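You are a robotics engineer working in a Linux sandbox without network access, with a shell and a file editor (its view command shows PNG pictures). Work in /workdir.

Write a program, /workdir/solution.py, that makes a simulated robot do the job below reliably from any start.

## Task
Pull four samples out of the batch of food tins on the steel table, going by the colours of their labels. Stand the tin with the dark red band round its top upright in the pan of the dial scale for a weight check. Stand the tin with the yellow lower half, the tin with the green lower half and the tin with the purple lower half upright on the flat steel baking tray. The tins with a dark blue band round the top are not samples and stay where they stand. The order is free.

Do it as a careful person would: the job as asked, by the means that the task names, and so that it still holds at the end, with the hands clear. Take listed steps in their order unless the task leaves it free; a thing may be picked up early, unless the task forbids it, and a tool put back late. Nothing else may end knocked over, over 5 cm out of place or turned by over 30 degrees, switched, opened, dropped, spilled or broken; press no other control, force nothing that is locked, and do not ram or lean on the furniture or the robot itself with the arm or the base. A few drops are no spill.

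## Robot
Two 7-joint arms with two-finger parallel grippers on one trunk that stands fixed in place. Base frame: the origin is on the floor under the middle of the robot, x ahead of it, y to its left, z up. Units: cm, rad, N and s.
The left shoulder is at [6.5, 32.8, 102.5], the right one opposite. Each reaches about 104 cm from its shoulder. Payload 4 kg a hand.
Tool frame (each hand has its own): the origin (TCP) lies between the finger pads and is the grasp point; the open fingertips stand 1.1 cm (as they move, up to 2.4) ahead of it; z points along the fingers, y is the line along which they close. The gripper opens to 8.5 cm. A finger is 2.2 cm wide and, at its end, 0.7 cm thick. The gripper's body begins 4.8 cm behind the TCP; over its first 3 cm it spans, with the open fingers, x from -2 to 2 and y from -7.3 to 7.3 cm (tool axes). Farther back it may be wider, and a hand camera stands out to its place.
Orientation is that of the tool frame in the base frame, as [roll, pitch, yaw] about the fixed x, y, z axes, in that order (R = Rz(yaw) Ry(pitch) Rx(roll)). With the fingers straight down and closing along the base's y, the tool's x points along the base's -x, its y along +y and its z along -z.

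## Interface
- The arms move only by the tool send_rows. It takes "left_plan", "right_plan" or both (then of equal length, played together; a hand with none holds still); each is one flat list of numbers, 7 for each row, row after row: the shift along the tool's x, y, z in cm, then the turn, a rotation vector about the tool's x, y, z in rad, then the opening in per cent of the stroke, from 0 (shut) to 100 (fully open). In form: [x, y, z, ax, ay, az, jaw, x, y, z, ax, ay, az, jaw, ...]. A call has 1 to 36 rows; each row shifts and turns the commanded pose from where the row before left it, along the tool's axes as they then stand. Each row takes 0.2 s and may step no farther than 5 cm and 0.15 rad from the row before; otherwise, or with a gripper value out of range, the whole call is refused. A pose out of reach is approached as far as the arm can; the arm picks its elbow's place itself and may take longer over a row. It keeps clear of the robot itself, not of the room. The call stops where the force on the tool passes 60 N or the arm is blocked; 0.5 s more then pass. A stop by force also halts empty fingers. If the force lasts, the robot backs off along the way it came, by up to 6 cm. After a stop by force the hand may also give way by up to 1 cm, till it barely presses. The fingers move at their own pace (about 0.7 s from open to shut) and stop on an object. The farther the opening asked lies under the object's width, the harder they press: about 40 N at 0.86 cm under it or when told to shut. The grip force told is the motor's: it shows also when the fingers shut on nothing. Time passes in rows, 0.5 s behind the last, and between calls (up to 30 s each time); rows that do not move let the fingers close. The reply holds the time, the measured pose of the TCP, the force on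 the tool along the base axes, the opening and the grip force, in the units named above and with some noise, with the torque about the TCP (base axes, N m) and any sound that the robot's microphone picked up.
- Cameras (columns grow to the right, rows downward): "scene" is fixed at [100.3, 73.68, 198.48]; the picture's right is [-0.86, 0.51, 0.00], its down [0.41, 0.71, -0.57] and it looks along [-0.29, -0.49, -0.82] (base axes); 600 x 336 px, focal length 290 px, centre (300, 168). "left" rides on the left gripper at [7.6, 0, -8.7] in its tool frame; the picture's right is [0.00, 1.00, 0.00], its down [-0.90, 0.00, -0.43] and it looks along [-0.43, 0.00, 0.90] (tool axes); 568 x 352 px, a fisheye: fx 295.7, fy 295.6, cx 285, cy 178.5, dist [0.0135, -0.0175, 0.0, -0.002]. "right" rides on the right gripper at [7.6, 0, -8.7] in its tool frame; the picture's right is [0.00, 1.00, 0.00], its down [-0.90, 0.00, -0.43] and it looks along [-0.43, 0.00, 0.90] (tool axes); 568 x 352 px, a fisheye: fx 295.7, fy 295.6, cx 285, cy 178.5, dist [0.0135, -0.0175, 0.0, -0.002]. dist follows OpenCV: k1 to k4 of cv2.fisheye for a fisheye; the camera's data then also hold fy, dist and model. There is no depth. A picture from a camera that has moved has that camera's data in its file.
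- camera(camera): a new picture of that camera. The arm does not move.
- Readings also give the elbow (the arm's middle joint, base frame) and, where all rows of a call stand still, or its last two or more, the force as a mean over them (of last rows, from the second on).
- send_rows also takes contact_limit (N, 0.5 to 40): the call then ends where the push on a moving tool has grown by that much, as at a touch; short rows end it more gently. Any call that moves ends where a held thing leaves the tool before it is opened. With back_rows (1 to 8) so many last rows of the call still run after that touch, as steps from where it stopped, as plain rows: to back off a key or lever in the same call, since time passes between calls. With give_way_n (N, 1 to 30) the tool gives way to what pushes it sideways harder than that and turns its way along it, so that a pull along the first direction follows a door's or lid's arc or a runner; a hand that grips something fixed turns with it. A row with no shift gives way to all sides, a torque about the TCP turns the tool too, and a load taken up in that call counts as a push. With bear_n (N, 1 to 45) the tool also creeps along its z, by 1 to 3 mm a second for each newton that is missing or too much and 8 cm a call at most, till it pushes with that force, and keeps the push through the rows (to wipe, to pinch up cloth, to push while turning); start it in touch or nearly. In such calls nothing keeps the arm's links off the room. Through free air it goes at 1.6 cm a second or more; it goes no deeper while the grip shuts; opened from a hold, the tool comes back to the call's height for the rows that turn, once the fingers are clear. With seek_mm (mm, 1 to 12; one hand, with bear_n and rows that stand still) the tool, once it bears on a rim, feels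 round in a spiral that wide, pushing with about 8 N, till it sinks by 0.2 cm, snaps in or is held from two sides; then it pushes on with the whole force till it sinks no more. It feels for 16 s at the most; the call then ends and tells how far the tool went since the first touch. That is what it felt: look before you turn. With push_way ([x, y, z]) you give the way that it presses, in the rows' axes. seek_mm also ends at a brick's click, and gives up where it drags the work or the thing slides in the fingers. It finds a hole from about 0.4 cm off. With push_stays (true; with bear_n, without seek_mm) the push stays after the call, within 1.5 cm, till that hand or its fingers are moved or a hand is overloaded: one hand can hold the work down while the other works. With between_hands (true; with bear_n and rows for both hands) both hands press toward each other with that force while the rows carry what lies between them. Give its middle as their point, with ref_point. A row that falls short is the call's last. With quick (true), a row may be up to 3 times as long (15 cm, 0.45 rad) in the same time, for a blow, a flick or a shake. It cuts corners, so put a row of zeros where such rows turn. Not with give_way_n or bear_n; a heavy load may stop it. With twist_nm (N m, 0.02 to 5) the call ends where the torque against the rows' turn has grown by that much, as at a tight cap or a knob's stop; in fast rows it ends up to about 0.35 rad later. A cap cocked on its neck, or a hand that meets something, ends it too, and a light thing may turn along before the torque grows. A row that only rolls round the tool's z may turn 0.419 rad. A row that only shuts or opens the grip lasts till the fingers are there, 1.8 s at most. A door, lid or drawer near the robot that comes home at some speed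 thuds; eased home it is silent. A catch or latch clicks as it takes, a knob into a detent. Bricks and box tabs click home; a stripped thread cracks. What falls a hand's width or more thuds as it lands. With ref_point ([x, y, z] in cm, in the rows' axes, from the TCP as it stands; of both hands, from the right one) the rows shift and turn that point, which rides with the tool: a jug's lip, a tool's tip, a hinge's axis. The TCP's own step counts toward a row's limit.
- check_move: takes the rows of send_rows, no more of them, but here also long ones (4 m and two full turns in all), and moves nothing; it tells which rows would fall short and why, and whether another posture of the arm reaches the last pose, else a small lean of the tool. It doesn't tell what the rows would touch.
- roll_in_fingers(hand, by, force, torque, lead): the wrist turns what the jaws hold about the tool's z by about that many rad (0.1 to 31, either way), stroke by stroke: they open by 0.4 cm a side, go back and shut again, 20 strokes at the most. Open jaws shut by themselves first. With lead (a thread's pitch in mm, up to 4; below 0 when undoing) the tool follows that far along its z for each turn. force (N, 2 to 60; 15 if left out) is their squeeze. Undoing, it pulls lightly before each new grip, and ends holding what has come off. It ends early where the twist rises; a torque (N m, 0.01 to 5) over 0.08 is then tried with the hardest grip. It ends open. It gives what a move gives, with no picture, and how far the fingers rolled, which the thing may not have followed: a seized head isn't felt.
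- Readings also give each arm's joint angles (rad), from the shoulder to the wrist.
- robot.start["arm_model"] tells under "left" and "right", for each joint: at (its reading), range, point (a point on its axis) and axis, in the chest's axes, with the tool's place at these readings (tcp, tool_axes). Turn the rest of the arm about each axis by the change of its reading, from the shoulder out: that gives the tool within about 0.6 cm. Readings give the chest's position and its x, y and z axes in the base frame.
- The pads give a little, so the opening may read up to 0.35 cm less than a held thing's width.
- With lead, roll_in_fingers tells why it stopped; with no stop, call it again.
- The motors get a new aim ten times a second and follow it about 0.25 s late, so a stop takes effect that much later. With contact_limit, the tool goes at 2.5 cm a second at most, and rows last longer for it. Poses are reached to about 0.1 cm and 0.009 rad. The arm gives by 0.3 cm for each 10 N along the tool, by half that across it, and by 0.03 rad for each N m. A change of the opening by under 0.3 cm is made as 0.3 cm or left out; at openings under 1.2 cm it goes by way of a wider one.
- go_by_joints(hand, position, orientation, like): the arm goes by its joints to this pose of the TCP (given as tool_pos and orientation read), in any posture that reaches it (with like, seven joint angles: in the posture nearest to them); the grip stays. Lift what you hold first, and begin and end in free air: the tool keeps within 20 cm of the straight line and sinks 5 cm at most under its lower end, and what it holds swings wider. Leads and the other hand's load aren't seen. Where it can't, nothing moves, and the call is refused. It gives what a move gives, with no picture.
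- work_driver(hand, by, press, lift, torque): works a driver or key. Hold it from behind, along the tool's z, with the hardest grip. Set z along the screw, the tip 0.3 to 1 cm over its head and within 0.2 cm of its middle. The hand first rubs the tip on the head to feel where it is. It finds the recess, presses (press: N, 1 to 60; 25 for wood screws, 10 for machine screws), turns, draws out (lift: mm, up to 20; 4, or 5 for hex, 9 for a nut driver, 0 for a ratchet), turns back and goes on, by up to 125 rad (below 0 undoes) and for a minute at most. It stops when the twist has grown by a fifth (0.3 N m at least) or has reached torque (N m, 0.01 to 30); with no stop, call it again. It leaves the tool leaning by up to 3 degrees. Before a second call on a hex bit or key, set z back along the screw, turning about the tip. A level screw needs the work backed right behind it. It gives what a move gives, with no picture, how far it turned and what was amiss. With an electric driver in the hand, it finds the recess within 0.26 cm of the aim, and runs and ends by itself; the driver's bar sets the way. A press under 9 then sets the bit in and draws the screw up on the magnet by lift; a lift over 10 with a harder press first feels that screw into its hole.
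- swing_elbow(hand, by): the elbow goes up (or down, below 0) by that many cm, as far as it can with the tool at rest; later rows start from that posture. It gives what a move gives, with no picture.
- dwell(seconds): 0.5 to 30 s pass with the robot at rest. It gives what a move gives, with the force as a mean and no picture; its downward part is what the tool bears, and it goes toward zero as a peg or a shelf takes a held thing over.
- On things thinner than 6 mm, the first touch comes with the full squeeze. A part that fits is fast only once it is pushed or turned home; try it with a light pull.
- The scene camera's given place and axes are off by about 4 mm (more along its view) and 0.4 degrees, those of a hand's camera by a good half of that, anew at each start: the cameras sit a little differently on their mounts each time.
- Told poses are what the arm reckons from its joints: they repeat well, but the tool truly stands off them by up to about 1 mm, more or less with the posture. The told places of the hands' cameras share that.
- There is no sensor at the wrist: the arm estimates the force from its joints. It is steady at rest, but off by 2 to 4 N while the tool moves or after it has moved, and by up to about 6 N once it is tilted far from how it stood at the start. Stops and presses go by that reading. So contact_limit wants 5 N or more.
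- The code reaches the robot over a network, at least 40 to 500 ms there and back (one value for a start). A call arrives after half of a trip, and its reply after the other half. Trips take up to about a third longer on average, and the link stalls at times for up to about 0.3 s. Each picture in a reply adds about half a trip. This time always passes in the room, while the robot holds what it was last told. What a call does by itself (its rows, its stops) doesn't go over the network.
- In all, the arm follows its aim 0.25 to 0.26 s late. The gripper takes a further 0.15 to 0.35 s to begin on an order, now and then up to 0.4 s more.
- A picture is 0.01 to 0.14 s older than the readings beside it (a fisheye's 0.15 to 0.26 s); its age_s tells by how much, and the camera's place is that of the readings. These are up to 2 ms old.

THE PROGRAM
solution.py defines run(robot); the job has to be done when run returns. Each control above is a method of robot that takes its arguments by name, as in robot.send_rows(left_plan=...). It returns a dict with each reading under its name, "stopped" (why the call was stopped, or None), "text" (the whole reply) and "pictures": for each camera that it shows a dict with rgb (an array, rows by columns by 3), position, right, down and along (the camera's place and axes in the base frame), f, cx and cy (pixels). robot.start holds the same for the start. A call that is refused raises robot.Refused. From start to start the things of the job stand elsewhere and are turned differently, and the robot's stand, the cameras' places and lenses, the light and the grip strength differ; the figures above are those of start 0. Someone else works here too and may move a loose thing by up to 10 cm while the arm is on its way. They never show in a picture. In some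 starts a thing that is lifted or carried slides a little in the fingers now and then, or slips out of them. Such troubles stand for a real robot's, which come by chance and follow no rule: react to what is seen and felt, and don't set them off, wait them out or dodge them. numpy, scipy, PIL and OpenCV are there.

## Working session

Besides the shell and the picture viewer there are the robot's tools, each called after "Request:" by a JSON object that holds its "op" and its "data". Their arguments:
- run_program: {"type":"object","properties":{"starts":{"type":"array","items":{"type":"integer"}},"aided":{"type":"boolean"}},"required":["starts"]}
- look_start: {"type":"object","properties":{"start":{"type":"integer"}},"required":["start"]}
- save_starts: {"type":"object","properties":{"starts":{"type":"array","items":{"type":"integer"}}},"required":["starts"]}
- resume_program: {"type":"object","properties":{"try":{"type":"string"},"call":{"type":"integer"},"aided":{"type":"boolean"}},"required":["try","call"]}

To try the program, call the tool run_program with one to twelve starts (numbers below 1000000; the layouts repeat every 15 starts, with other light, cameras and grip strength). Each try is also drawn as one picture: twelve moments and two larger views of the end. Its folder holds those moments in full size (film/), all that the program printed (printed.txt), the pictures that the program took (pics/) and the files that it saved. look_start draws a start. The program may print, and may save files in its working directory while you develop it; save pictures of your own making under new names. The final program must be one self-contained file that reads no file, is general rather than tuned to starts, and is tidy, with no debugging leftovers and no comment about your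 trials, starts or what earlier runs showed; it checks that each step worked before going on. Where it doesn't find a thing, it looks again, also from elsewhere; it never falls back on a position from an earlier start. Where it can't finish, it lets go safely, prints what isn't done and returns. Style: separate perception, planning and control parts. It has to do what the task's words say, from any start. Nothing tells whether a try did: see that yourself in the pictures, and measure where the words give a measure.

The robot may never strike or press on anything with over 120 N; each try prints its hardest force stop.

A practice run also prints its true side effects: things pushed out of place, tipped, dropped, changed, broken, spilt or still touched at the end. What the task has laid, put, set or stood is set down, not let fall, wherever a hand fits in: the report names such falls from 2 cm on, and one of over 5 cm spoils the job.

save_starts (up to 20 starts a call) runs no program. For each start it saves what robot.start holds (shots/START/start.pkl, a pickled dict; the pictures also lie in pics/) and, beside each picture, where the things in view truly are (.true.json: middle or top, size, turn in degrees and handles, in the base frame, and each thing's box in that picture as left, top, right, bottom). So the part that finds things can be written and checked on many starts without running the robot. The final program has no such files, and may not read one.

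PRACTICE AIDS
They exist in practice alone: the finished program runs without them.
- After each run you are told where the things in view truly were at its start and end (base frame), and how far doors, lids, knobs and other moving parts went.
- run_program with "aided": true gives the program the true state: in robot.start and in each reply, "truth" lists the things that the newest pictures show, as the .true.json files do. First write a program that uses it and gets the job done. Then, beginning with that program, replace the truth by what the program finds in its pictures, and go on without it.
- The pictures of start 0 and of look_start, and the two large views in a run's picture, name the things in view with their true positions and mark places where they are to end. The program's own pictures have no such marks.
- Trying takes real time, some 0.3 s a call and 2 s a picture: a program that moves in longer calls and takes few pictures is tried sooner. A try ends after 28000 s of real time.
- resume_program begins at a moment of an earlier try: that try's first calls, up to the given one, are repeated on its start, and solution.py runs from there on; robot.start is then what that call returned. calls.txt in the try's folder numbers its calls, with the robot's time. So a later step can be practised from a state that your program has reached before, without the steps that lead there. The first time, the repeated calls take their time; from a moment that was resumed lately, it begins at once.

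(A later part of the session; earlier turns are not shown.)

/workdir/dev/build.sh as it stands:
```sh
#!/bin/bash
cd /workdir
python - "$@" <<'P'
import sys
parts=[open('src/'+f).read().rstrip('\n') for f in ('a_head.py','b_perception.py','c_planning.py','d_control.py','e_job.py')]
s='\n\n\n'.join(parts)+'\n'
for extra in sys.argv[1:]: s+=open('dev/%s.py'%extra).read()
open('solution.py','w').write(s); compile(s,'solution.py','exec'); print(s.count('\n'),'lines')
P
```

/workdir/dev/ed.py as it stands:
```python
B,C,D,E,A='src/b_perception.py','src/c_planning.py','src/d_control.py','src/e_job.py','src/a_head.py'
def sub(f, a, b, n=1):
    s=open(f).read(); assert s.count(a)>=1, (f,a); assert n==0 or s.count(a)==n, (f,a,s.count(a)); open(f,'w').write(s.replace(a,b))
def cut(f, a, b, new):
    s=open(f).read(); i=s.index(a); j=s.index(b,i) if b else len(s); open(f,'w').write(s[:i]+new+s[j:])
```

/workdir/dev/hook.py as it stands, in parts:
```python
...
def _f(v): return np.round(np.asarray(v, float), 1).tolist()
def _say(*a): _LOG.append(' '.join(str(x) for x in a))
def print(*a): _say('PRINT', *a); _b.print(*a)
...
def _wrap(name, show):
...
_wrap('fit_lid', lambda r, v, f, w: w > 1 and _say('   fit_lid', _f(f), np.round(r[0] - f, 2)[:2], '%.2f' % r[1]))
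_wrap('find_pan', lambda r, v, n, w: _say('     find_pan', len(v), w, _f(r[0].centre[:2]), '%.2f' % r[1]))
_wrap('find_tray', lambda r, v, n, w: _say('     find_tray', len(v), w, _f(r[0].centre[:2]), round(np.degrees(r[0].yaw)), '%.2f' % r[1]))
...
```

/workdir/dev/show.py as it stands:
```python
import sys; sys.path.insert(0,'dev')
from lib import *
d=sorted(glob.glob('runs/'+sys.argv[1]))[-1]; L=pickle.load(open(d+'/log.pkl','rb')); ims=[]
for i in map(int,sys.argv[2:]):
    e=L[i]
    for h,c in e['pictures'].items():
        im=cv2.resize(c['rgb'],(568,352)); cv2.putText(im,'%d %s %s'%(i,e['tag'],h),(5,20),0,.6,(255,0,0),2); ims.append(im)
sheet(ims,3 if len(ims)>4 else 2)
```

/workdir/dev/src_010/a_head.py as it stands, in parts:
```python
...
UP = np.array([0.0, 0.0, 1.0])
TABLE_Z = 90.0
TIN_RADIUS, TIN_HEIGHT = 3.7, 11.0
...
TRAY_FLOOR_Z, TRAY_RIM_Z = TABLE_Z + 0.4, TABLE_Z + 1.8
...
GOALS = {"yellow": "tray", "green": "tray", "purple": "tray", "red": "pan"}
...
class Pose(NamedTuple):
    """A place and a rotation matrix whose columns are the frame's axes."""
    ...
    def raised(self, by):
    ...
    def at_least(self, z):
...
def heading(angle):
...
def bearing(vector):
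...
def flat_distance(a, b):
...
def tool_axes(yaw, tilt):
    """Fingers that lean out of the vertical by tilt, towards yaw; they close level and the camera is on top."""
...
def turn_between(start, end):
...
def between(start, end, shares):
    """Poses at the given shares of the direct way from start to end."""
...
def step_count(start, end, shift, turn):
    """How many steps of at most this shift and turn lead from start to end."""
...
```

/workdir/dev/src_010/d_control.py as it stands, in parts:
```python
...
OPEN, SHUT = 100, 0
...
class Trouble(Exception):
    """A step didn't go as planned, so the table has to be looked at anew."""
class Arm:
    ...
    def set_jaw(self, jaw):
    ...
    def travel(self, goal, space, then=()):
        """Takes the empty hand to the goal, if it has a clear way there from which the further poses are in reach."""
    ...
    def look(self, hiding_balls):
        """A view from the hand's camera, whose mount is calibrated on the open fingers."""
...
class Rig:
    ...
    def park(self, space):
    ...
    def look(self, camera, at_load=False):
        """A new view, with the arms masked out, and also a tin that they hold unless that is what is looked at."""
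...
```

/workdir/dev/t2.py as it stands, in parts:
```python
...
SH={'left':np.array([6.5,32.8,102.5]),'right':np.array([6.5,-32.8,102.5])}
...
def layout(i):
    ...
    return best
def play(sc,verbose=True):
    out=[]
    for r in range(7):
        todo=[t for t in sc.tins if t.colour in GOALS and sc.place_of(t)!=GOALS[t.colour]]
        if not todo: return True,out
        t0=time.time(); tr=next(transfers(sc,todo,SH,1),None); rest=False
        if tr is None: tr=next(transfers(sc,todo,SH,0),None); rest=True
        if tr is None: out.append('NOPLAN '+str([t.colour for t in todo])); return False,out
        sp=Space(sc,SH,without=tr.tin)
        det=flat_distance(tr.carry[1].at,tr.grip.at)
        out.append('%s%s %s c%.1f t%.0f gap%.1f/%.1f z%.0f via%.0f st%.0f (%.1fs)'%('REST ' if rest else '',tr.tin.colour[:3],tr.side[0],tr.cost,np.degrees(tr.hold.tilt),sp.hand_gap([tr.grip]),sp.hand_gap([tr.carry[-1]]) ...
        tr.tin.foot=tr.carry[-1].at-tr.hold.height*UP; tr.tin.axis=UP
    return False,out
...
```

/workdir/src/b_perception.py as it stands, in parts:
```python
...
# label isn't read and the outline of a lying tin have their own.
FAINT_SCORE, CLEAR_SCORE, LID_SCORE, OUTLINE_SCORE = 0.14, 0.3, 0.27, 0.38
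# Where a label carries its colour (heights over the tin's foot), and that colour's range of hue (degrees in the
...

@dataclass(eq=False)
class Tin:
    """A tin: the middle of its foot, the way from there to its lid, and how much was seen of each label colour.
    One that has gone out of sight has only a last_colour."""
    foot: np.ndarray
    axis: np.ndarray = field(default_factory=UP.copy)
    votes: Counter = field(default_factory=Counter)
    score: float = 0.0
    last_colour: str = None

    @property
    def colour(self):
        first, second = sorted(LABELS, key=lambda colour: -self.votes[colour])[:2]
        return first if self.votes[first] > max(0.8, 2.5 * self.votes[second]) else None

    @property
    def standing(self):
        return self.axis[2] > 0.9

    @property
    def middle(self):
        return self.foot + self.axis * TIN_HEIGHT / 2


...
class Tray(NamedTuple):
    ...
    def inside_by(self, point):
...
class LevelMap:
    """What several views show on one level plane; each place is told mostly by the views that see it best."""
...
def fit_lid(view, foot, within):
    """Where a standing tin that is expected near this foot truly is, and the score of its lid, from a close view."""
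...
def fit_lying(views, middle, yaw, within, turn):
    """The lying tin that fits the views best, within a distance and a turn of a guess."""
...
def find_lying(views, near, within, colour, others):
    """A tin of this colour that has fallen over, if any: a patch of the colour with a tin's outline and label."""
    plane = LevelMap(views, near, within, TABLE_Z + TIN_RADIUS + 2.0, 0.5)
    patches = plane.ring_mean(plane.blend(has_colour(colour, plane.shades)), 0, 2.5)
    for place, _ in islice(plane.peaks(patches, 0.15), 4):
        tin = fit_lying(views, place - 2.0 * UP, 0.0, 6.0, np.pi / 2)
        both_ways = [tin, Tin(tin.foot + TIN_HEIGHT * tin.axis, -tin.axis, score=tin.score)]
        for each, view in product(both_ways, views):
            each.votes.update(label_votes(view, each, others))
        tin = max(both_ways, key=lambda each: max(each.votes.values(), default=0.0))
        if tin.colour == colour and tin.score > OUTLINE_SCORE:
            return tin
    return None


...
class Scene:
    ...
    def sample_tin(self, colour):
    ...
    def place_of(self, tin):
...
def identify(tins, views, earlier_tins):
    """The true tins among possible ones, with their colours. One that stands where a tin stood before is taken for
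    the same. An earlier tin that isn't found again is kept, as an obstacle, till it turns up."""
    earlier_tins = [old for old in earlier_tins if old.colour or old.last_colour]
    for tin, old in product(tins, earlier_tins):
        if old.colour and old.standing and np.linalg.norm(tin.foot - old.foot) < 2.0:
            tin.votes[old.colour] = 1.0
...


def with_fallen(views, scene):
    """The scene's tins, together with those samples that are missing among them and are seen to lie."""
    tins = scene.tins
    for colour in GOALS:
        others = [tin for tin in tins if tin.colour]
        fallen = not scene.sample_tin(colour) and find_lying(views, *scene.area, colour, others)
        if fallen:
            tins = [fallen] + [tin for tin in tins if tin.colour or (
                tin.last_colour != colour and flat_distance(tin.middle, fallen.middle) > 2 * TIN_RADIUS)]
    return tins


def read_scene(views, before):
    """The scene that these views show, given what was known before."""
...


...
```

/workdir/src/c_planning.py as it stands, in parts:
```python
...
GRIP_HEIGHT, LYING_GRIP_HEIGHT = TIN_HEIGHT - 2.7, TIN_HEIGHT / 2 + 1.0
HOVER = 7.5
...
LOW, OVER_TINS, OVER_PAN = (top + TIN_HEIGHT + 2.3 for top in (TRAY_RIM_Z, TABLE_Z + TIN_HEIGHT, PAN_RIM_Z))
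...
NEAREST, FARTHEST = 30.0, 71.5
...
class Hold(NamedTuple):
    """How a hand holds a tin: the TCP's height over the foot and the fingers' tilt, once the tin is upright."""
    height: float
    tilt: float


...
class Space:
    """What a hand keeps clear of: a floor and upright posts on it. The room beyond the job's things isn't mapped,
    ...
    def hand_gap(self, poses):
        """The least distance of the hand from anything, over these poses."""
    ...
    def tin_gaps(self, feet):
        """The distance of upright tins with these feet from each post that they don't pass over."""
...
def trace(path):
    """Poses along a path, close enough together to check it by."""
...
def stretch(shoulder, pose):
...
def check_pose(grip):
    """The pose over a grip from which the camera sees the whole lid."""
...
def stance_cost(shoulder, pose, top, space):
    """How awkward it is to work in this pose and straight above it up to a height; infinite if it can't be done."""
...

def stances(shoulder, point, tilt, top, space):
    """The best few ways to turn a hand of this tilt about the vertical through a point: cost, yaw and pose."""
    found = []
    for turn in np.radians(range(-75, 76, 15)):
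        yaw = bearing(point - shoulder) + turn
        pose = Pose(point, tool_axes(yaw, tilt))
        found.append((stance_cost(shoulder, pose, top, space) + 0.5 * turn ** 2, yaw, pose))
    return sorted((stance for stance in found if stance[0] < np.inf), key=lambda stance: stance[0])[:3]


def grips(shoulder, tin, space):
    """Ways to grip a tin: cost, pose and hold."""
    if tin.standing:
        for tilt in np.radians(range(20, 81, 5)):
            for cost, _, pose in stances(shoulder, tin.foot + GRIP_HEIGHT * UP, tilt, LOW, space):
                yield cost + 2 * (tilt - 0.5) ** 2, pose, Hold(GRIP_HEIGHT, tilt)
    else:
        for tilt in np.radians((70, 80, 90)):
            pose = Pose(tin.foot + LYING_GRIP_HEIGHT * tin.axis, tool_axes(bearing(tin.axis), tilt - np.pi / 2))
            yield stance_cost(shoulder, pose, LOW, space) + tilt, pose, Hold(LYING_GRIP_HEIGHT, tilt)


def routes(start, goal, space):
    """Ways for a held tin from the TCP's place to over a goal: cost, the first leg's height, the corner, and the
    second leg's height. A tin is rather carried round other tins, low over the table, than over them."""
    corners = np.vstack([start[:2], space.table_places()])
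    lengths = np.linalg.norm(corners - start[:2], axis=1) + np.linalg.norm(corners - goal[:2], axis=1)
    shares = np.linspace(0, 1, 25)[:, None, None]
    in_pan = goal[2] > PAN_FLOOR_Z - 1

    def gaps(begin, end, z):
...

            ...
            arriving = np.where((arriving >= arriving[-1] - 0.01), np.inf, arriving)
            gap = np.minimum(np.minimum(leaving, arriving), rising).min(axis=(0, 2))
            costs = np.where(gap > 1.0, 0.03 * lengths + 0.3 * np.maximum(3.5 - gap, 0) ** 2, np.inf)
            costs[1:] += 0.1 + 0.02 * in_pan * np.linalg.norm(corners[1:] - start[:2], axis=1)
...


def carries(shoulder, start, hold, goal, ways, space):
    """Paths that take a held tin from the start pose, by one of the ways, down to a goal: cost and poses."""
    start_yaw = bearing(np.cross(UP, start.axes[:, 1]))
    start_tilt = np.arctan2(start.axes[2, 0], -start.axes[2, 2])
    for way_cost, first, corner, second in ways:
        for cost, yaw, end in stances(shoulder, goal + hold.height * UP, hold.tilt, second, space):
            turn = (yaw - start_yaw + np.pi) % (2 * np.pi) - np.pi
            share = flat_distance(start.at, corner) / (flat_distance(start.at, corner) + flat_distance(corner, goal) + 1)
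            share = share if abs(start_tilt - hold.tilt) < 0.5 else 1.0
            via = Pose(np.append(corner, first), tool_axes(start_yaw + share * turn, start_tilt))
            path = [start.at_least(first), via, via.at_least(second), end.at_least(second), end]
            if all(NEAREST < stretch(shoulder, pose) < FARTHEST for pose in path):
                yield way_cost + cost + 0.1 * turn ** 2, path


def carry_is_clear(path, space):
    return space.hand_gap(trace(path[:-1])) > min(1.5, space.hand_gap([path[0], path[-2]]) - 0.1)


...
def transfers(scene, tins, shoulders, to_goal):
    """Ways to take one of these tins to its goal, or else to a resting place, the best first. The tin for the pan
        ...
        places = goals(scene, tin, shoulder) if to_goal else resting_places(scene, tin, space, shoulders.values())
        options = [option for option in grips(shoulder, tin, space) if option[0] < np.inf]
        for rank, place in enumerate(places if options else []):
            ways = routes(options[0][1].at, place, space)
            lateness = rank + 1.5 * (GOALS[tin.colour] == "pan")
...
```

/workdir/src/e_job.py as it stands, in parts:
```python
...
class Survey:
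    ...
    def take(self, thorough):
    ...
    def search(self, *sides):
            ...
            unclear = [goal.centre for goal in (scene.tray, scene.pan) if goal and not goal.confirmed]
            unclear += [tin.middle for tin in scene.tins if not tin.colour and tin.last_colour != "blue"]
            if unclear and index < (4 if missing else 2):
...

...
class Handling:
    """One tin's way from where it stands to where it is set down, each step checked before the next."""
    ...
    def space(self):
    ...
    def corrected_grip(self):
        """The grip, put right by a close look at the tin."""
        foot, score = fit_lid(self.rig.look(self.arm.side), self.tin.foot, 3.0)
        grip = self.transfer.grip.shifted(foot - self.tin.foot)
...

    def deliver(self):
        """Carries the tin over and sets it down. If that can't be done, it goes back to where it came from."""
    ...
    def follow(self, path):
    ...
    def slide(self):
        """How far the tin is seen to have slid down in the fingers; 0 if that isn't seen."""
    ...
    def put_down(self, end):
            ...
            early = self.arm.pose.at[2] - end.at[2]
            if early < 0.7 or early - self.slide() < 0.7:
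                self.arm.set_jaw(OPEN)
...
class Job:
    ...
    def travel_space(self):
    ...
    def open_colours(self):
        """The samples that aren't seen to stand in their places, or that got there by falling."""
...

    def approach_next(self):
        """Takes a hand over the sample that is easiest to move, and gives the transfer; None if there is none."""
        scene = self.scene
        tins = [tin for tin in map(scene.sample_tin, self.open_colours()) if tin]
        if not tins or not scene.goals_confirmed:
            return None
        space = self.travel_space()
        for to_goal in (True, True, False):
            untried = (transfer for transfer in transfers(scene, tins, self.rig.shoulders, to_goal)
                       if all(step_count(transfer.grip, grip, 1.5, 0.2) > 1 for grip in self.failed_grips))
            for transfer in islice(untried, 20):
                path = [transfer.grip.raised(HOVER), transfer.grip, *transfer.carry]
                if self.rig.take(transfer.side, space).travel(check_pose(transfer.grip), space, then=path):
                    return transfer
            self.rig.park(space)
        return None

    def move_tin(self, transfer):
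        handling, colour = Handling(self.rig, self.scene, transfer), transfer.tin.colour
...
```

```bash
cd /workdir; cat dev/o1.txt dev/o2.txt | sed -E 's/\[ */[/g; s/  +/ /g'
```

```text
runs/009_start0 36s
runs/009_start1 38s
runs/009_start8 38s
011_start0 1 2 pur[58 -5]/0.46/1 gre[44 8]/0.41/1 yel[61 18]/0.41/2 ???[65 28]/0.27/0 ?re[71 11]/0.00/0
011_start0 1 3 pur[58 -5]/0.44/1 gre[44 8]/0.42/1 yel[61 18]/0.41/2 ?re[71 11]/0.00/0
011_start0 1 14 gre[44 8]/0.47/4 yel[61 19]/0.42/12 pur[58 -5]/0.38/8 ?re[71 11]/0.00/0
011_start0 2 2 gre[44 8]/0.50/1 yel[62 19]/0.45/2 pur[58 -5]/0.41/1 ?re[71 11]/0.00/0
011_start0 2 3 gre[44 8]/0.49/1 yel[61 19]/0.44/2 pur[57 -5]/0.40/1 ?re[71 11]/0.00/0
011_start0 2 14 gre[44 8]/0.47/3 yel[61 19]/0.42/12 pur[58 -5]/0.38/9 ?re[71 11]/0.00/0
011_start0 3 2 pur[58 -5]/0.47/1 gre[44 8]/0.47/1 yel[60 19]/0.20/1 ???[67 28]/0.33/0 ?re[71 11]/0.00/0
011_start0 3 3 gre[44 8]/0.47/1 pur[58 -5]/0.46/1 yel[60 19]/0.20/1 ?re[71 11]/0.00/0
011_start0 3 14 red_L-1[86 11]/0.66/20 gre[44 8]/0.42/3 pur[58 -5]/0.40/8 ?ye[61 19]/0.00/0
011_start0 4 2 pur_L-38[58 7]/0.55/3 gre[44 8]/0.56/1 ?re_L-1[86 11]/0.00/0 ?ye[61 19]/0.00/0
011_start0 4 3 pur_L-38[58 7]/0.56/3 yel_L-139[53 13]/0.42/1 gre[44 8]/0.56/1 ?re_L-1[86 11]/0.00/0
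011_start0 4 16 pur_L-38[58 7]/0.52/35 gre[44 8]/0.47/3 ?re_L-1[86 11]/0.00/0 ?ye[61 19]/0.00/0
runs/011_start0 420s
011_start2 1 2 pur[53 -14]/0.42/1 red[63 -7]/0.42/3 yel[58 6]/0.38/2 ???[50 4]/0.39/1
011_start2 1 3 pur[53 -14]/0.38/2 yel[58 7]/0.36/2 red[63 -7]/0.35/5 ???[50 4]/0.39/1
011_start2 1 4 pur[52 -14]/0.36/3 gre[50 4]/0.36/2 red[63 -7]/0.35/9 yel[58 7]/0.34/2
011_start2 2 2 red[63 -6]/0.47/2 yel[58 7]/0.44/1 pur[52 -14]/0.44/1 gre[50 4]/0.41/1
011_start2 2 3 yel[58 7]/0.42/1 gre[50 4]/0.42/1 red[63 -6]/0.40/5 pur[52 -14]/0.39/3
011_start2 3 2 red_L-52[52 -3]/0.52/4 yel[58 6]/0.42/1 pur[52 -14]/0.41/1 ???[47 6]/0.38/0
011_start2 3 3 red_L-52[52 -4]/0.54/7 yel[58 7]/0.39/1 pur[52 -14]/0.37/1 ???[47 6]/0.37/0
011_start2 3 14 red_L-52[52 -3]/0.49/36 yel[58 7]/0.42/7 gre[47 7]/0.39/4 pur[52 -14]/0.38/6
011_start2 4 2 pur_L90[59 -10]/0.63/3 yel[58 8]/0.48/1 gre[47 7]/0.44/1 ?re_L-52[52 -3]/0.00/0
011_start2 4 3 pur_L90[59 -10]/0.58/6 yel[58 8]/0.46/2 gre[47 7]/0.45/1 ?re_L-52[52 -3]/0.00/0
011_start2 4 16 pur_L90[59 -10]/0.48/38 yel[58 7]/0.42/2 gre[47 7]/0.41/5 ?re_L-52[52 -3]/0.00/0
runs/011_start2 201s
011_start3 1 2 gre_L123[39 0]/0.50/4 yel[52 9]/0.52/2 red[64 -6]/0.46/2 pur[57 -14]/0.37/1
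011_start3 1 3 gre_L123[39 0]/0.50/4 yel[51 9]/0.52/2 red[64 -6]/0.37/4 pur[57 -13]/0.32/3
011_start3 1 13 gre_L121[39 0]/0.46/32 yel[51 9]/0.44/9 red[64 -6]/0.37/21 pur[56 -13]/0.33/13
011_start3 2 2 gre_L123[39 0]/0.46/4 yel_L-119[59 5]/0.75/3 red[64 -6]/0.44/2 pur[57 -14]/0.38/2
011_start3 2 3 gre_L123[39 0]/0.45/4 red[64 -6]/0.36/4 pur[57 -14]/0.32/3 yel[64 2]/0.17/1
011_start3 2 13 gre_L123[39 0]/0.46/27 yel_L-119[59 5]/0.68/31 pur[57 -14]/0.35/15 red[64 -6]/0.35/21
011_start3 3 2 pur_L160[61 -25]/0.59/3 gre_L123[39 0]/0.51/4 yel_L-119[58 5]/0.68/3 red[63 -6]/0.40/1
011_start3 3 3 pur_L160[61 -25]/0.59/5 gre_L123[39 0]/0.51/4 yel_L-119[58 5]/0.68/5 red[64 -5]/0.33/5
011_start3 3 13 pur_L160[61 -25]/0.51/27 gre_L123[39 0]/0.49/22 yel_L-119[59 5]/0.62/24 red[64 -6]/0.36/18
011_start3 4 2 red_L-179[53 -5]/0.63/5 pur_L159[61 -25]/0.55/2 gre_L123[39 0]/0.50/4 ?ye_L-119[59 5]/0.00/0
011_start3 4 3 red_L-179[53 -5]/0.63/5 pur_L160[61 -25]/0.44/5 gre_L123[39 0]/0.50/4 ?ye_L-119[59 5]/0.00/0
011_start3 4 16 red_L-177[53 -5]/0.51/45 pur_L159[62 -25]/0.46/37 gre_L123[39 0]/0.47/29 ?ye_L-119[59 5]/0.00/0
runs/011_start3 255s
runs/010_start103 25s
runs/010_start104 43s
010_start105 5 2 pur_L142[75 39]/0.38/1 red[71 10]/0.45/2 ?gr[85 47]/0.00/0 ?ye[88 35]/0.00/0
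runs/010_start105 38s
runs/010_start106 29s
runs/010_start107 29s
runs/010_start108 25s
runs/010_start109 44s
runs/010_start110 25s
runs/010_start111 37s
runs/010_start112 39s
runs/010_start113 28s
runs/010_start114 26s
```

```bash
cd /workdir; grep -n "pic[0-9]* " runs/011_start0/log.txt | awk '{print $3,$4,$5}' | tail -36 | tr '\n' ';'; python dev/show.py 011_start0 39 40 41 56 58 59; python - <<'P'
import glob,re,numpy as np
S=[]
for d in glob.glob('/workdir/runs/0[01][09]_start*'):
    L=open(d+'/log.txt').read().split('\n'); last=None
    for l in L:
        if l.startswith('   scene'): last=l
        if (l.startswith('TRANSFER') or 'scene __init__' in l) and last:
            S+=[float(s) for c,s in re.findall(r' (red|yel|gre|pur|blu)\[[^]]*\]/([0-9.]+)',last)]; last=None
print(len(S),np.sort(S)[:25])
P
```

```text
pic36 right look_at;pic37 left look_at;pic38 right corrected_grip;pic39 scene show;pic40 scene __init__;pic41 right look_at;pic42 left look_at;pic43 right look_at;pic44 right look_at;pic45 left look_at;pic46 right look_at;pic47 left look_at;pic48 right look_at;pic49 left look_at;pic50 right look_at;pic51 left look_at;pic52 right look_at;pic53 left look_at;pic54 left corrected_grip;pic55 scene show;pic56 scene __init__;pic57 left look_at;pic58 right look_at;pic59 right look_at;pic60 right look_at;pic61 left look_at;pic62 right look_at;pic63 left look_at;pic64 right look_at;pic65 left look_at;pic66 right look_at;pic67 left look_at;pic68 right look_at;pic69 left look_at;pic70 right look_at;pic71 left look_at;613 [0.16 0.26 0.26 0.27 0.28 0.28 0.28 0.28 0.28 0.28 0.29 0.3  0.3  0.3
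 0.3  0.3  0.3  0.31 0.31 0.31 0.31 0.31 0.31 0.31 0.31]
```

View /workdir/dev/a.png

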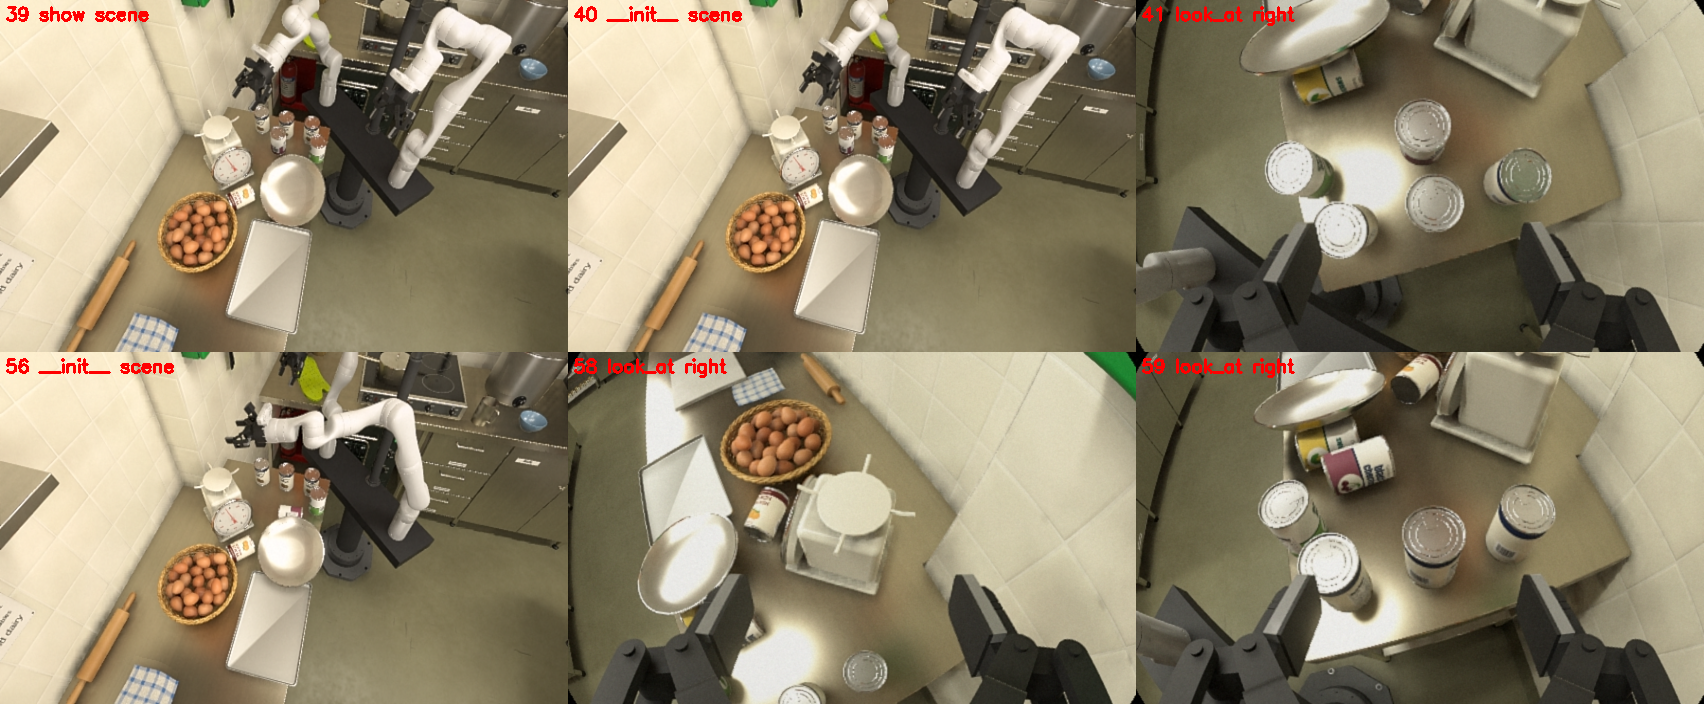

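```bash
cd /workdir; grep -h "^   scene" runs/0[01][09]_start*/log.txt | grep -oE "(red|yel|gre|pur|blu)\[[^]]*\]/0\.(1[0-9]|2[0-3])/[0-9.]*" | sort | uniq -c | sort -rn | head -20 | tr -s ' ' | tr '\n' ';'; python - <<'P'
import sys; sys.path.insert(0,'dev')
from ed import *
cut(B,'def with_fallen(','def read_scene(','''def with_fallen(views, scene):
    """The scene's tins, with those samples put right that aren't clearly seen to stand and are seen to lie."""
    tins = scene.tins
    for colour in GOALS:
        clear = [tin for tin in tins if tin.colour and tin.score > LID_SCORE]
        fallen = all(tin.colour != colour for tin in clear) and find_lying(views, *scene.area, colour, clear)
        if fallen:
            tins = [fallen] + [tin for tin in tins if colour not in (tin.colour, tin.last_colour)
                               and (tin in clear or flat_distance(tin.middle, fallen.middle) > 2 * TIN_RADIUS)]
    return tins


''')
sub(B,"0.14, 0.3, 0.27, 0.38","0.14, 0.3, 0.27, 0.4")
sub(B,"        if old.colour and old.standing and np.linalg.norm(tin.foot - old.foot) < 2.0:","        if old.colour and old.standing and tin.score > 0.22 and np.linalg.norm(tin.foot - old.foot) < 2.0:")
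sub(B,'''@dataclass
class Scene:''','''def refit(view, tin):
    """The tin as a close view shows it near its known place; None if it isn't seen there."""
    if tin.standing:
        foot, score = fit_lid(view, tin.foot, 3.0)
        seen = Tin(foot, score=score)
    else:
        seen = fit_lying([view], tin.middle, bearing(tin.axis), 2.5, 0.3)
    least_score = CLEAR_SCORE if tin.standing else OUTLINE_SCORE
    return seen if seen.score > least_score and flat_distance(seen.middle, tin.middle) < 2.5 else None


@dataclass
class Scene:''')
sub(B,'''    """A tin: the middle of its foot, the way from there to its lid, and how much was seen of each label colour.
    One that has gone out of sight has only a last_colour."""''','''    """A tin: the middle of its foot, the way from there to its lid, how much was seen of each label colour and how
    well its shape fits. One that has gone out of sight has only a last_colour."""''')
sub(C,'''def routes(start, goal, space):
    """Ways for a held tin from the TCP's place to over a goal: cost, the first leg's height, the corner, and the
    second leg's height. A tin is rather carried round other tins, low over the table, than over them."""
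''','''def regrip(grip, tin, seen):
    """The same grip on a tin that is seen to be placed a little differently."""
    turn = Rotation.from_rotvec(np.cross(tin.axis, seen.axis)).as_matrix()
    return Pose(seen.foot + turn @ (grip.at - tin.foot), turn @ grip.axes)


def routes(start, goal, space, swing):
    """Ways for a held tin, which may swing out so far, from the TCP's place to over a goal: cost, the first leg's
    height, the corner, and the second leg's height. A tin is rather carried low, round other tins, than over them."""
''')
sub(C,"rising).min(axis=(0, 2))\n","rising).min(axis=(0, 2)) - swing\n")
sub(C,"ways = routes(options[0][1].at, place, space)","ways = routes(options[0][1].at, place, space, swing=0.0 if tin.standing else TIN_RADIUS)")
cut(E,'''        foot, score = fit_lid(self.rig.look''','    def deliver','''        seen = refit(self.rig.look(self.arm.side), self.tin)
        grip = seen and regrip(self.transfer.grip, self.tin, seen)
        if not grip or self.space().hand_gap([grip]) < 0.2:
            raise Trouble(f"the {self.tin.colour} tin isn't where it was")
        self.tin.foot, self.tin.axis = seen.foot, seen.axis
        return grip

''')
sub(E,'''            if early < 0.7 or early - self.slide() < 0.7:''','''            if early < (0.7 if self.tin.standing else 2.5) or early - self.slide() < 0.7:''')
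sub(E,"if not tin.colour and tin.last_colour != \"blue\"]","if tin.last_colour != \"blue\"\n                        and not (tin.colour and tin.score > 0.22)]")
sub('dev/hook.py',"_wrap('find_pan'","_wrap('refit', lambda r, v, t: t.standing or _say('   fit_lid lying', r and (np.round(r.middle - t.middle, 2)[:2], round(np.degrees(bearing(r.axis) - bearing(t.axis))), '%.2f' % r.score)))\n_wrap('find_pan'")
P
cat > dev/t3.py <<'P'
import sys; sys.path.insert(0,'dev')
exec(open('dev/t2.py').read().split("if __name__")[0])
rng=np.random.default_rng(int(sys.argv[1])); n=ok=0
for i in range(15):
  for rep in range(2):
    sc=layout(i); c=rng.choice(list(GOALS)); tin=sc.sample_tin(c); sp=Space(sc,SH,without=tin)
    for _ in range(200):
        w=rng.uniform(0,1); m=(1-w)*tin.foot[:2]+w*sc.tray.centre[:2]+rng.normal(0,4,2); a=heading(rng.uniform(-np.pi,np.pi))
        ends=np.array([np.append(m,90)+s*a for s in (-2.5,0,2.5)])
        if sp.tin_gaps(ends).min()>1 and abs(sc.tray.inside_by(m))>5: break
    tin.foot,tin.axis=np.append(m,93.7)-5.5*a,a
    good,out=play(sc); n+=1; ok+=good
    print(i,c,m,round(np.degrees(bearing(a))),good,' | '.join(o for o in out if c[:3] in o),flush=True)
print(ok,n)
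P
python dev/t3.py 0
```

```text
 1 yel[81.1, 32.4]/0.16/2.1; 1 gre[74.4, 30.1]/0.17/1.0; 1 gre[41.5, 12.6]/0.16/1.0; 1 gre[41.5, 12.4]/0.16/1.0;0 red [78.2 19.7] 113 False NOPLAN ['red']
0 purple [90.2 42.1] 16 True 
1 purple [74.4 28.1] 54 False NOPLAN ['purple']
1 red [83.3 23.2] -64 False 
2 purple [75.6 14.4] 103 False NOPLAN ['purple']
2 purple [68.6  6.5] -108 False NOPLAN ['purple']
3 red [80.8 24.4] -1 False 
3 red [76.4 19. ] 82 False 
4 red [76.6 35.4] 173 False 
4 red [78.6 32.9] 140 False NOPLAN ['red']
5 green [73.  34.1] -156 True 
5 red [67.2  9.9] 19 False NOPLAN ['red']
6 red [77.6 32.5] 19 False NOPLAN ['red']
6 red [78.  27.4] -34 False NOPLAN ['red']
7 yellow [56.5 15.9] 119 True yel l c2.8 t80 gap2.3/4.3 z105 via11 st70 (1.2s)
7 red [64.3 12.8] 55 True REST red l c6.0 t90 gap1.7/1.3 z105 via0 st70 (0.1s) | red r c3.3 t55 gap2.2/2.6 z105 via0 st68 (0.2s)
8 purple [43.8 37. ] -4 False NOPLAN ['purple']
8 green [32.8 73.3] -83 True 
9 purple [67.6 14.7] -154 True pur l c2.8 t80 gap2.3/4.3 z105 via8 st70 (0.0s)
9 red [70.8  8.6] -38 False NOPLAN ['red']
10 red [58.9  6.8] 133 True REST red l c4.1 t70 gap2.2/5.0 z105 via0 st70 (0.1s) | red r c3.3 t55 gap2.1/2.6 z105 via0 st68 (0.2s)
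10 red [63.  19.1] 63 True REST red l c7.1 t90 gap0.6/1.3 z105 via21 st67 (0.1s) | red r c3.4 t55 gap2.7/2.6 z105 via0 st68 (0.2s)
11 green [72.8 26.3] 104 True 
11 green [43.8  2.6] 111 True gre l c3.0 t80 gap2.1/4.3 z105 via32 st71 (0.1s)
12 red [75.1 27.9] -43 False 
12 green [46.7 -1.3] 88 True gre l c2.7 t70 gap2.2/3.5 z105 via16 st71 (0.6s)
13 green [42.7  5.1] 173 True gre l c5.2 t90 gap0.9/1.7 z105 via27 st63 (0.0s)
13 red [78.  25.3] 96 False NOPLAN ['red']
14 purple [83.2 27.1] 143 True 
14 purple [80.2 29.1] 179 True 
14 30
```

```bash
cd /workdir; python - <<'P'
import sys; sys.path.insert(0,'dev')
from ed import *
sub(B,"plane = LevelMap(views, near, within, TABLE_Z + TIN_RADIUS + 2.0, 0.5)","plane = LevelMap(views, near, within, TRAY_FLOOR_Z + TIN_RADIUS + 2.0, 0.5)")
sub(C,'''    """How a hand holds a tin: the TCP's height over the foot and the fingers' tilt, once the tin is upright."""
    height: float
    tilt: float
''','''    """How a hand holds a tin as it sets it down: the TCP's height, the fingers' tilt, and whether the tin stands."""
    height: float
    tilt: float
    upright: bool = True
''')
cut(C,'def stances(','def regrip(','''def stances(shoulder, point, tilt, top, space):
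    """The best few ways to turn a hand of this tilt about the vertical through a point: cost and pose."""
    found = []
    for turn in np.radians(range(-75, 76, 15)):
        pose = Pose(point, tool_axes(bearing(point - shoulder) + turn, tilt))
        found.append((stance_cost(shoulder, pose, top, space) + 0.5 * turn ** 2, pose))
    return sorted((stance for stance in found if stance[0] < np.inf), key=lambda stance: stance[0])[:3]


def standing_grips(shoulder, tin, space):
    """Ways to grip a standing tin near its lid: cost, pose and hold."""
    for tilt in np.radians(range(20, 81, 5)):
        for cost, pose in stances(shoulder, tin.foot + GRIP_HEIGHT * UP, tilt, LOW, space):
            yield cost + 2 * (tilt - 0.5) ** 2, pose, Hold(GRIP_HEIGHT, tilt)


def lying_grips(shoulder, tin, space):
    """Ways to grip a lying tin: from above to stand it up, or, reaching farther, from one end to lay it nearer."""
    yaw = bearing(tin.axis)
    ways = [(Pose(tin.foot + LYING_GRIP_HEIGHT * tin.axis, tool_axes(yaw, tilt - np.pi / 2)),
             Hold(LYING_GRIP_HEIGHT, tilt), tilt) for tilt in np.radians((70, 80, 90))]
    ways += [(Pose(tin.middle - back * heading(yaw + turn), tool_axes(yaw + turn, tilt)),
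              Hold(TIN_RADIUS, tilt, upright=False), 8.0)
             for turn, (tilt, back) in product((0.0, np.pi), ((0.2, 0.0), (0.4, 1.5), (0.7, 2.8), (1.0, 2.8)))]
    for (pose, hold, cost), roll in product(ways, (0.0, -0.35, 0.35)):
        rolled = Pose(pose.at, Rotation.from_rotvec(roll * tin.axis).as_matrix() @ pose.axes)
        yield cost + 3 * abs(roll) + stance_cost(shoulder, rolled, LOW, space), rolled, hold


''')
cut(C,'def carries(','def carry_is_clear','''def carries(shoulder, start, hold, goal, ways, space):
    """Paths that take a held tin from the start pose, by one of the ways, down to a goal: cost and poses. A lying tin
    is first turned to face the right way, and then stood up."""
    stands_up = hold.upright and abs(start.axes[2, 2] + np.cos(hold.tilt)) > 0.3
    for way_cost, first, corner, second in ways:
        out, on = flat_distance(start.at, corner), flat_distance(corner, goal)
        for cost, end in stances(shoulder, goal + hold.height * UP, hold.tilt, second, space):
            turned = between(start, end, [out / (out + on + 1)])[0].axes
            via = Pose(np.append(corner, first), tool_axes(bearing(end.axes[:, 2]), 0.3) if stands_up else turned)
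            path = [start.at_least(first), via, via.at_least(second), end.at_least(second), end]
            if all(NEAREST < stretch(shoulder, pose) < FARTHEST for pose in path):
                yield way_cost + cost + 0.1 * (turn_between(start, end) ** 2).sum(), path


''')
sub(C,"        options = [option for option in grips(shoulder, tin, space) if option[0] < np.inf]\n",
"""        grips = (standing_grips if tin.standing else lying_grips)(shoulder, tin, space)
        options = [(cost, grip, hold) for cost, grip, hold in grips if cost < np.inf and (hold.upright or not to_goal)]
""")
sub('dev/t2.py',"sc.place_of(t)!=GOALS[t.colour]]","(sc.place_of(t)!=GOALS[t.colour] or not t.standing)]")
sub('dev/t2.py',"        tr.tin.foot=tr.carry[-1].at-tr.hold.height*UP; tr.tin.axis=UP","        m=regrip2(tr); tr.tin.foot,tr.tin.axis=m")
sub('dev/t2.py',"def play(","def regrip2(tr):\n    R=tr.carry[-1].axes@tr.grip.axes.T; return tr.carry[-1].at+R@(tr.tin.foot-tr.grip.at),R@tr.tin.axis\ndef play(")
sub('dev/t2.py',"'REST ' if rest else ''","('REST ' if tr.hold.upright else 'LAY ') if rest else ''")
sub('dev/t3.py',"93.7","94.1")
P
(python dev/t3.py 0 > dev/o1.txt 2>&1 & python dev/t2.py > dev/o2.txt 2>&1; wait); sed -E 's/ gap[^|]*//g' dev/o1.txt;  sed -E 's/ gap[^|]*//g' dev/o2.txt
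```

```text
0 red [78.2 19.7] 113 True LAY red l c11.5 t40| REST red l c4.0 t70| red r c3.7 t60
0 purple [90.2 42.1] 16 False NOPLAN ['purple']
1 purple [74.4 28.1] 54 True pur l c4.7 t90
1 red [83.3 23.2] -64 False 
2 purple [75.6 14.4] 103 True LAY pur l c11.1 t11| pur l c3.4 t70
2 purple [68.6  6.5] -108 True pur l c4.9 t70
3 red [80.8 24.4] -1 False 
3 red [76.4 19. ] 82 False 
4 red [76.6 35.4] 173 False 
4 red [78.6 32.9] 140 False NOPLAN ['red']
5 green [73.  34.1] -156 True gre l c3.5 t70
5 red [67.2  9.9] 19 True REST red l c7.3 t90| red r c3.4 t55
6 red [77.6 32.5] 19 True LAY red l c12.9 t23| REST red l c3.7 t80| red r c3.6 t55
6 red [78.  27.4] -34 True LAY red l c10.8 t23| red l c5.8 t70
7 yellow [56.5 15.9] 119 True yel l c2.8 t70
7 red [64.3 12.8] 55 True REST red l c6.0 t90| red r c3.3 t55
8 purple [43.8 37. ] -4 True REST pur l c6.3 t80| pur l c2.4 t20
8 green [32.8 73.3] -83 True gre l c5.1 t70
9 purple [67.6 14.7] -154 True pur l c5.2 t80
9 red [70.8  8.6] -38 True LAY red l c10.2 t23| REST red r c3.9 t80| red r c3.6 t60
10 red [58.9  6.8] 133 True REST red l c4.0 t70| red r c3.3 t55
10 red [63.  19.1] 63 True REST red l c6.9 t90| red r c3.4 t55
11 green [72.8 26.3] 104 True gre l c2.8 t70
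11 green [43.8  2.6] 111 True gre r c2.8 t70
12 red [75.1 27.9] -43 False 
12 green [46.7 -1.3] 88 True gre r c2.8 t70
13 green [42.7  5.1] 173 True gre l c5.3 t90
13 red [78.  25.3] 96 True REST red l c10.3 t90| red r c3.3 t55
14 purple [83.2 27.1] 143 True LAY pur l c11.4 t23| pur r c3.0 t70
14 purple [80.2 29.1] 179 True REST pur l c5.1 t70| pur l c1.2 t25
23 30
0 7 True yel l c1.1 t45| gre l c2.2 t35| pur l c2.1 t20| red r c3.1 t65
1 7 True yel l c0.9 t30| gre l c1.0 t30| pur l c1.3 t30| red r c2.8 t55
2 7 True yel l c1.1 t25| gre l c1.1 t30| pur l c2.0 t25| red r c2.7 t55
3 7 True yel l c0.9 t30| gre l c1.3 t30| pur l c1.5 t25| red r c2.8 t55
4 7 True yel l c0.9 t30| gre l c1.5 t30| pur l c2.0 t20| red r c3.0 t55
5 7 True yel l c1.1 t30| gre l c1.1 t30| pur l c1.3 t30| red r c2.8 t55
6 7 True yel l c1.0 t30| gre l c1.3 t25| pur l c1.4 t30| red r c3.0 t60
7 7 True yel l c1.0 t30| pur l c1.4 t30| gre l c1.9 t20| red r c2.8 t55
8 7 True yel l c2.0 t20| pur l c1.5 t25| gre l c2.3 t20| red l c2.8 t40
9 7 True yel l c1.7 t35| gre l c1.4 t30| pur l c1.3 t30| red r c3.0 t60
10 7 True yel l c1.7 t25| gre l c1.3 t30| pur l c2.6 t20| red r c3.0 t55
11 7 True yel l c0.7 t30| gre l c1.5 t30| pur l c1.2 t30| red r c2.8 t55
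12 7 True yel l c1.0 t30| gre l c1.6 t35| pur l c1.5 t30| red r c2.8 t55
13 7 True yel l c1.0 t30| gre l c1.4 t30| pur l c1.4 t30| red r c2.9 t55
14 7 True yel l c0.9 t35| gre l c1.1 t30| pur l c1.8 t20| red r c3.1 t65
```

```bash
cd /workdir; python - <<'P'
import sys; sys.path.insert(0,'dev')
from ed import *
cut(E,'    def approach_next(','    def move_tin(','''    def approach_next(self):
        """Takes a hand over the sample that is easiest to move, fallen ones first, and gives its transfer, if any."""
        scene, space = self.scene, self.travel_space()
        tins = [tin for tin in map(scene.sample_tin, self.open_colours()) if tin and scene.goals_confirmed]
        fallen = [tin for tin in tins if not tin.standing]
        for group, to_goal in product(filter(None, (fallen, tins)), (True, True, False)):
            untried = (transfer for transfer in transfers(scene, group, self.rig.shoulders, to_goal)
                       if all(step_count(transfer.grip, grip, 1.5, 0.2) > 1 for grip in self.failed_grips))
            for transfer in islice(untried, 20):
                path = [transfer.grip.raised(HOVER), transfer.grip, *transfer.carry]
                if self.rig.take(transfer.side, space).travel(check_pose(transfer.grip), space, then=path):
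                    return transfer
            self.rig.park(space)
        return None

''')
P
cat > dev/drop1.py <<'P'


_deliver = Handling.deliver
_state = {}
def _deliver_dropping(h):
    if not _state: _state.update(rng=np.random.default_rng(int(h.rig.robot.start['pictures']['scene']['position'][0] * 100))); _state['n'] = _state['rng'].integers(0, 3)
    _state['n'] -= 1
    tr = h.transfer
    if _state['n'] != -1 or GOALS[h.tin.colour] != 'tray': return _deliver(h)
    want = _state['rng'].choice([-1.5, -0.5, 1.5, 2.5])
    p = min(trace(tr.carry[:-1]) + between(tr.carry[-3], tr.carry[-2], np.linspace(0, 1, 100)), key=lambda p: abs(h.scene.tray.inside_by(p.at) - want))
    h.follow([h.trail[0].at_least(tr.carry[0].at[2])] + (tr.carry[1:-2] if h.scene.tray.inside_by(tr.carry[1].at) < want else []) + [p])
    h.arm.set_jaw(OPEN); h.tin.foot = np.append(p.at[:2], TABLE_Z); h.rig.robot.dwell(seconds=2)
    print('DROP', h.tin.colour, want, _f(p.at), [(t['centre'], t['tilt'], t['yaw'] + 90) for t in h.rig.robot.camera(camera='scene')['truth'] if t['name'].endswith(' tin') and t['tilt'] > 3])
    raise Trouble('test drop')
Handling.deliver = _deliver_dropping
_run1 = _run
def _run(r): _state.clear(); _run1(r)
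P
dev/build.sh hook drop1
```

```text
1329 lines
```

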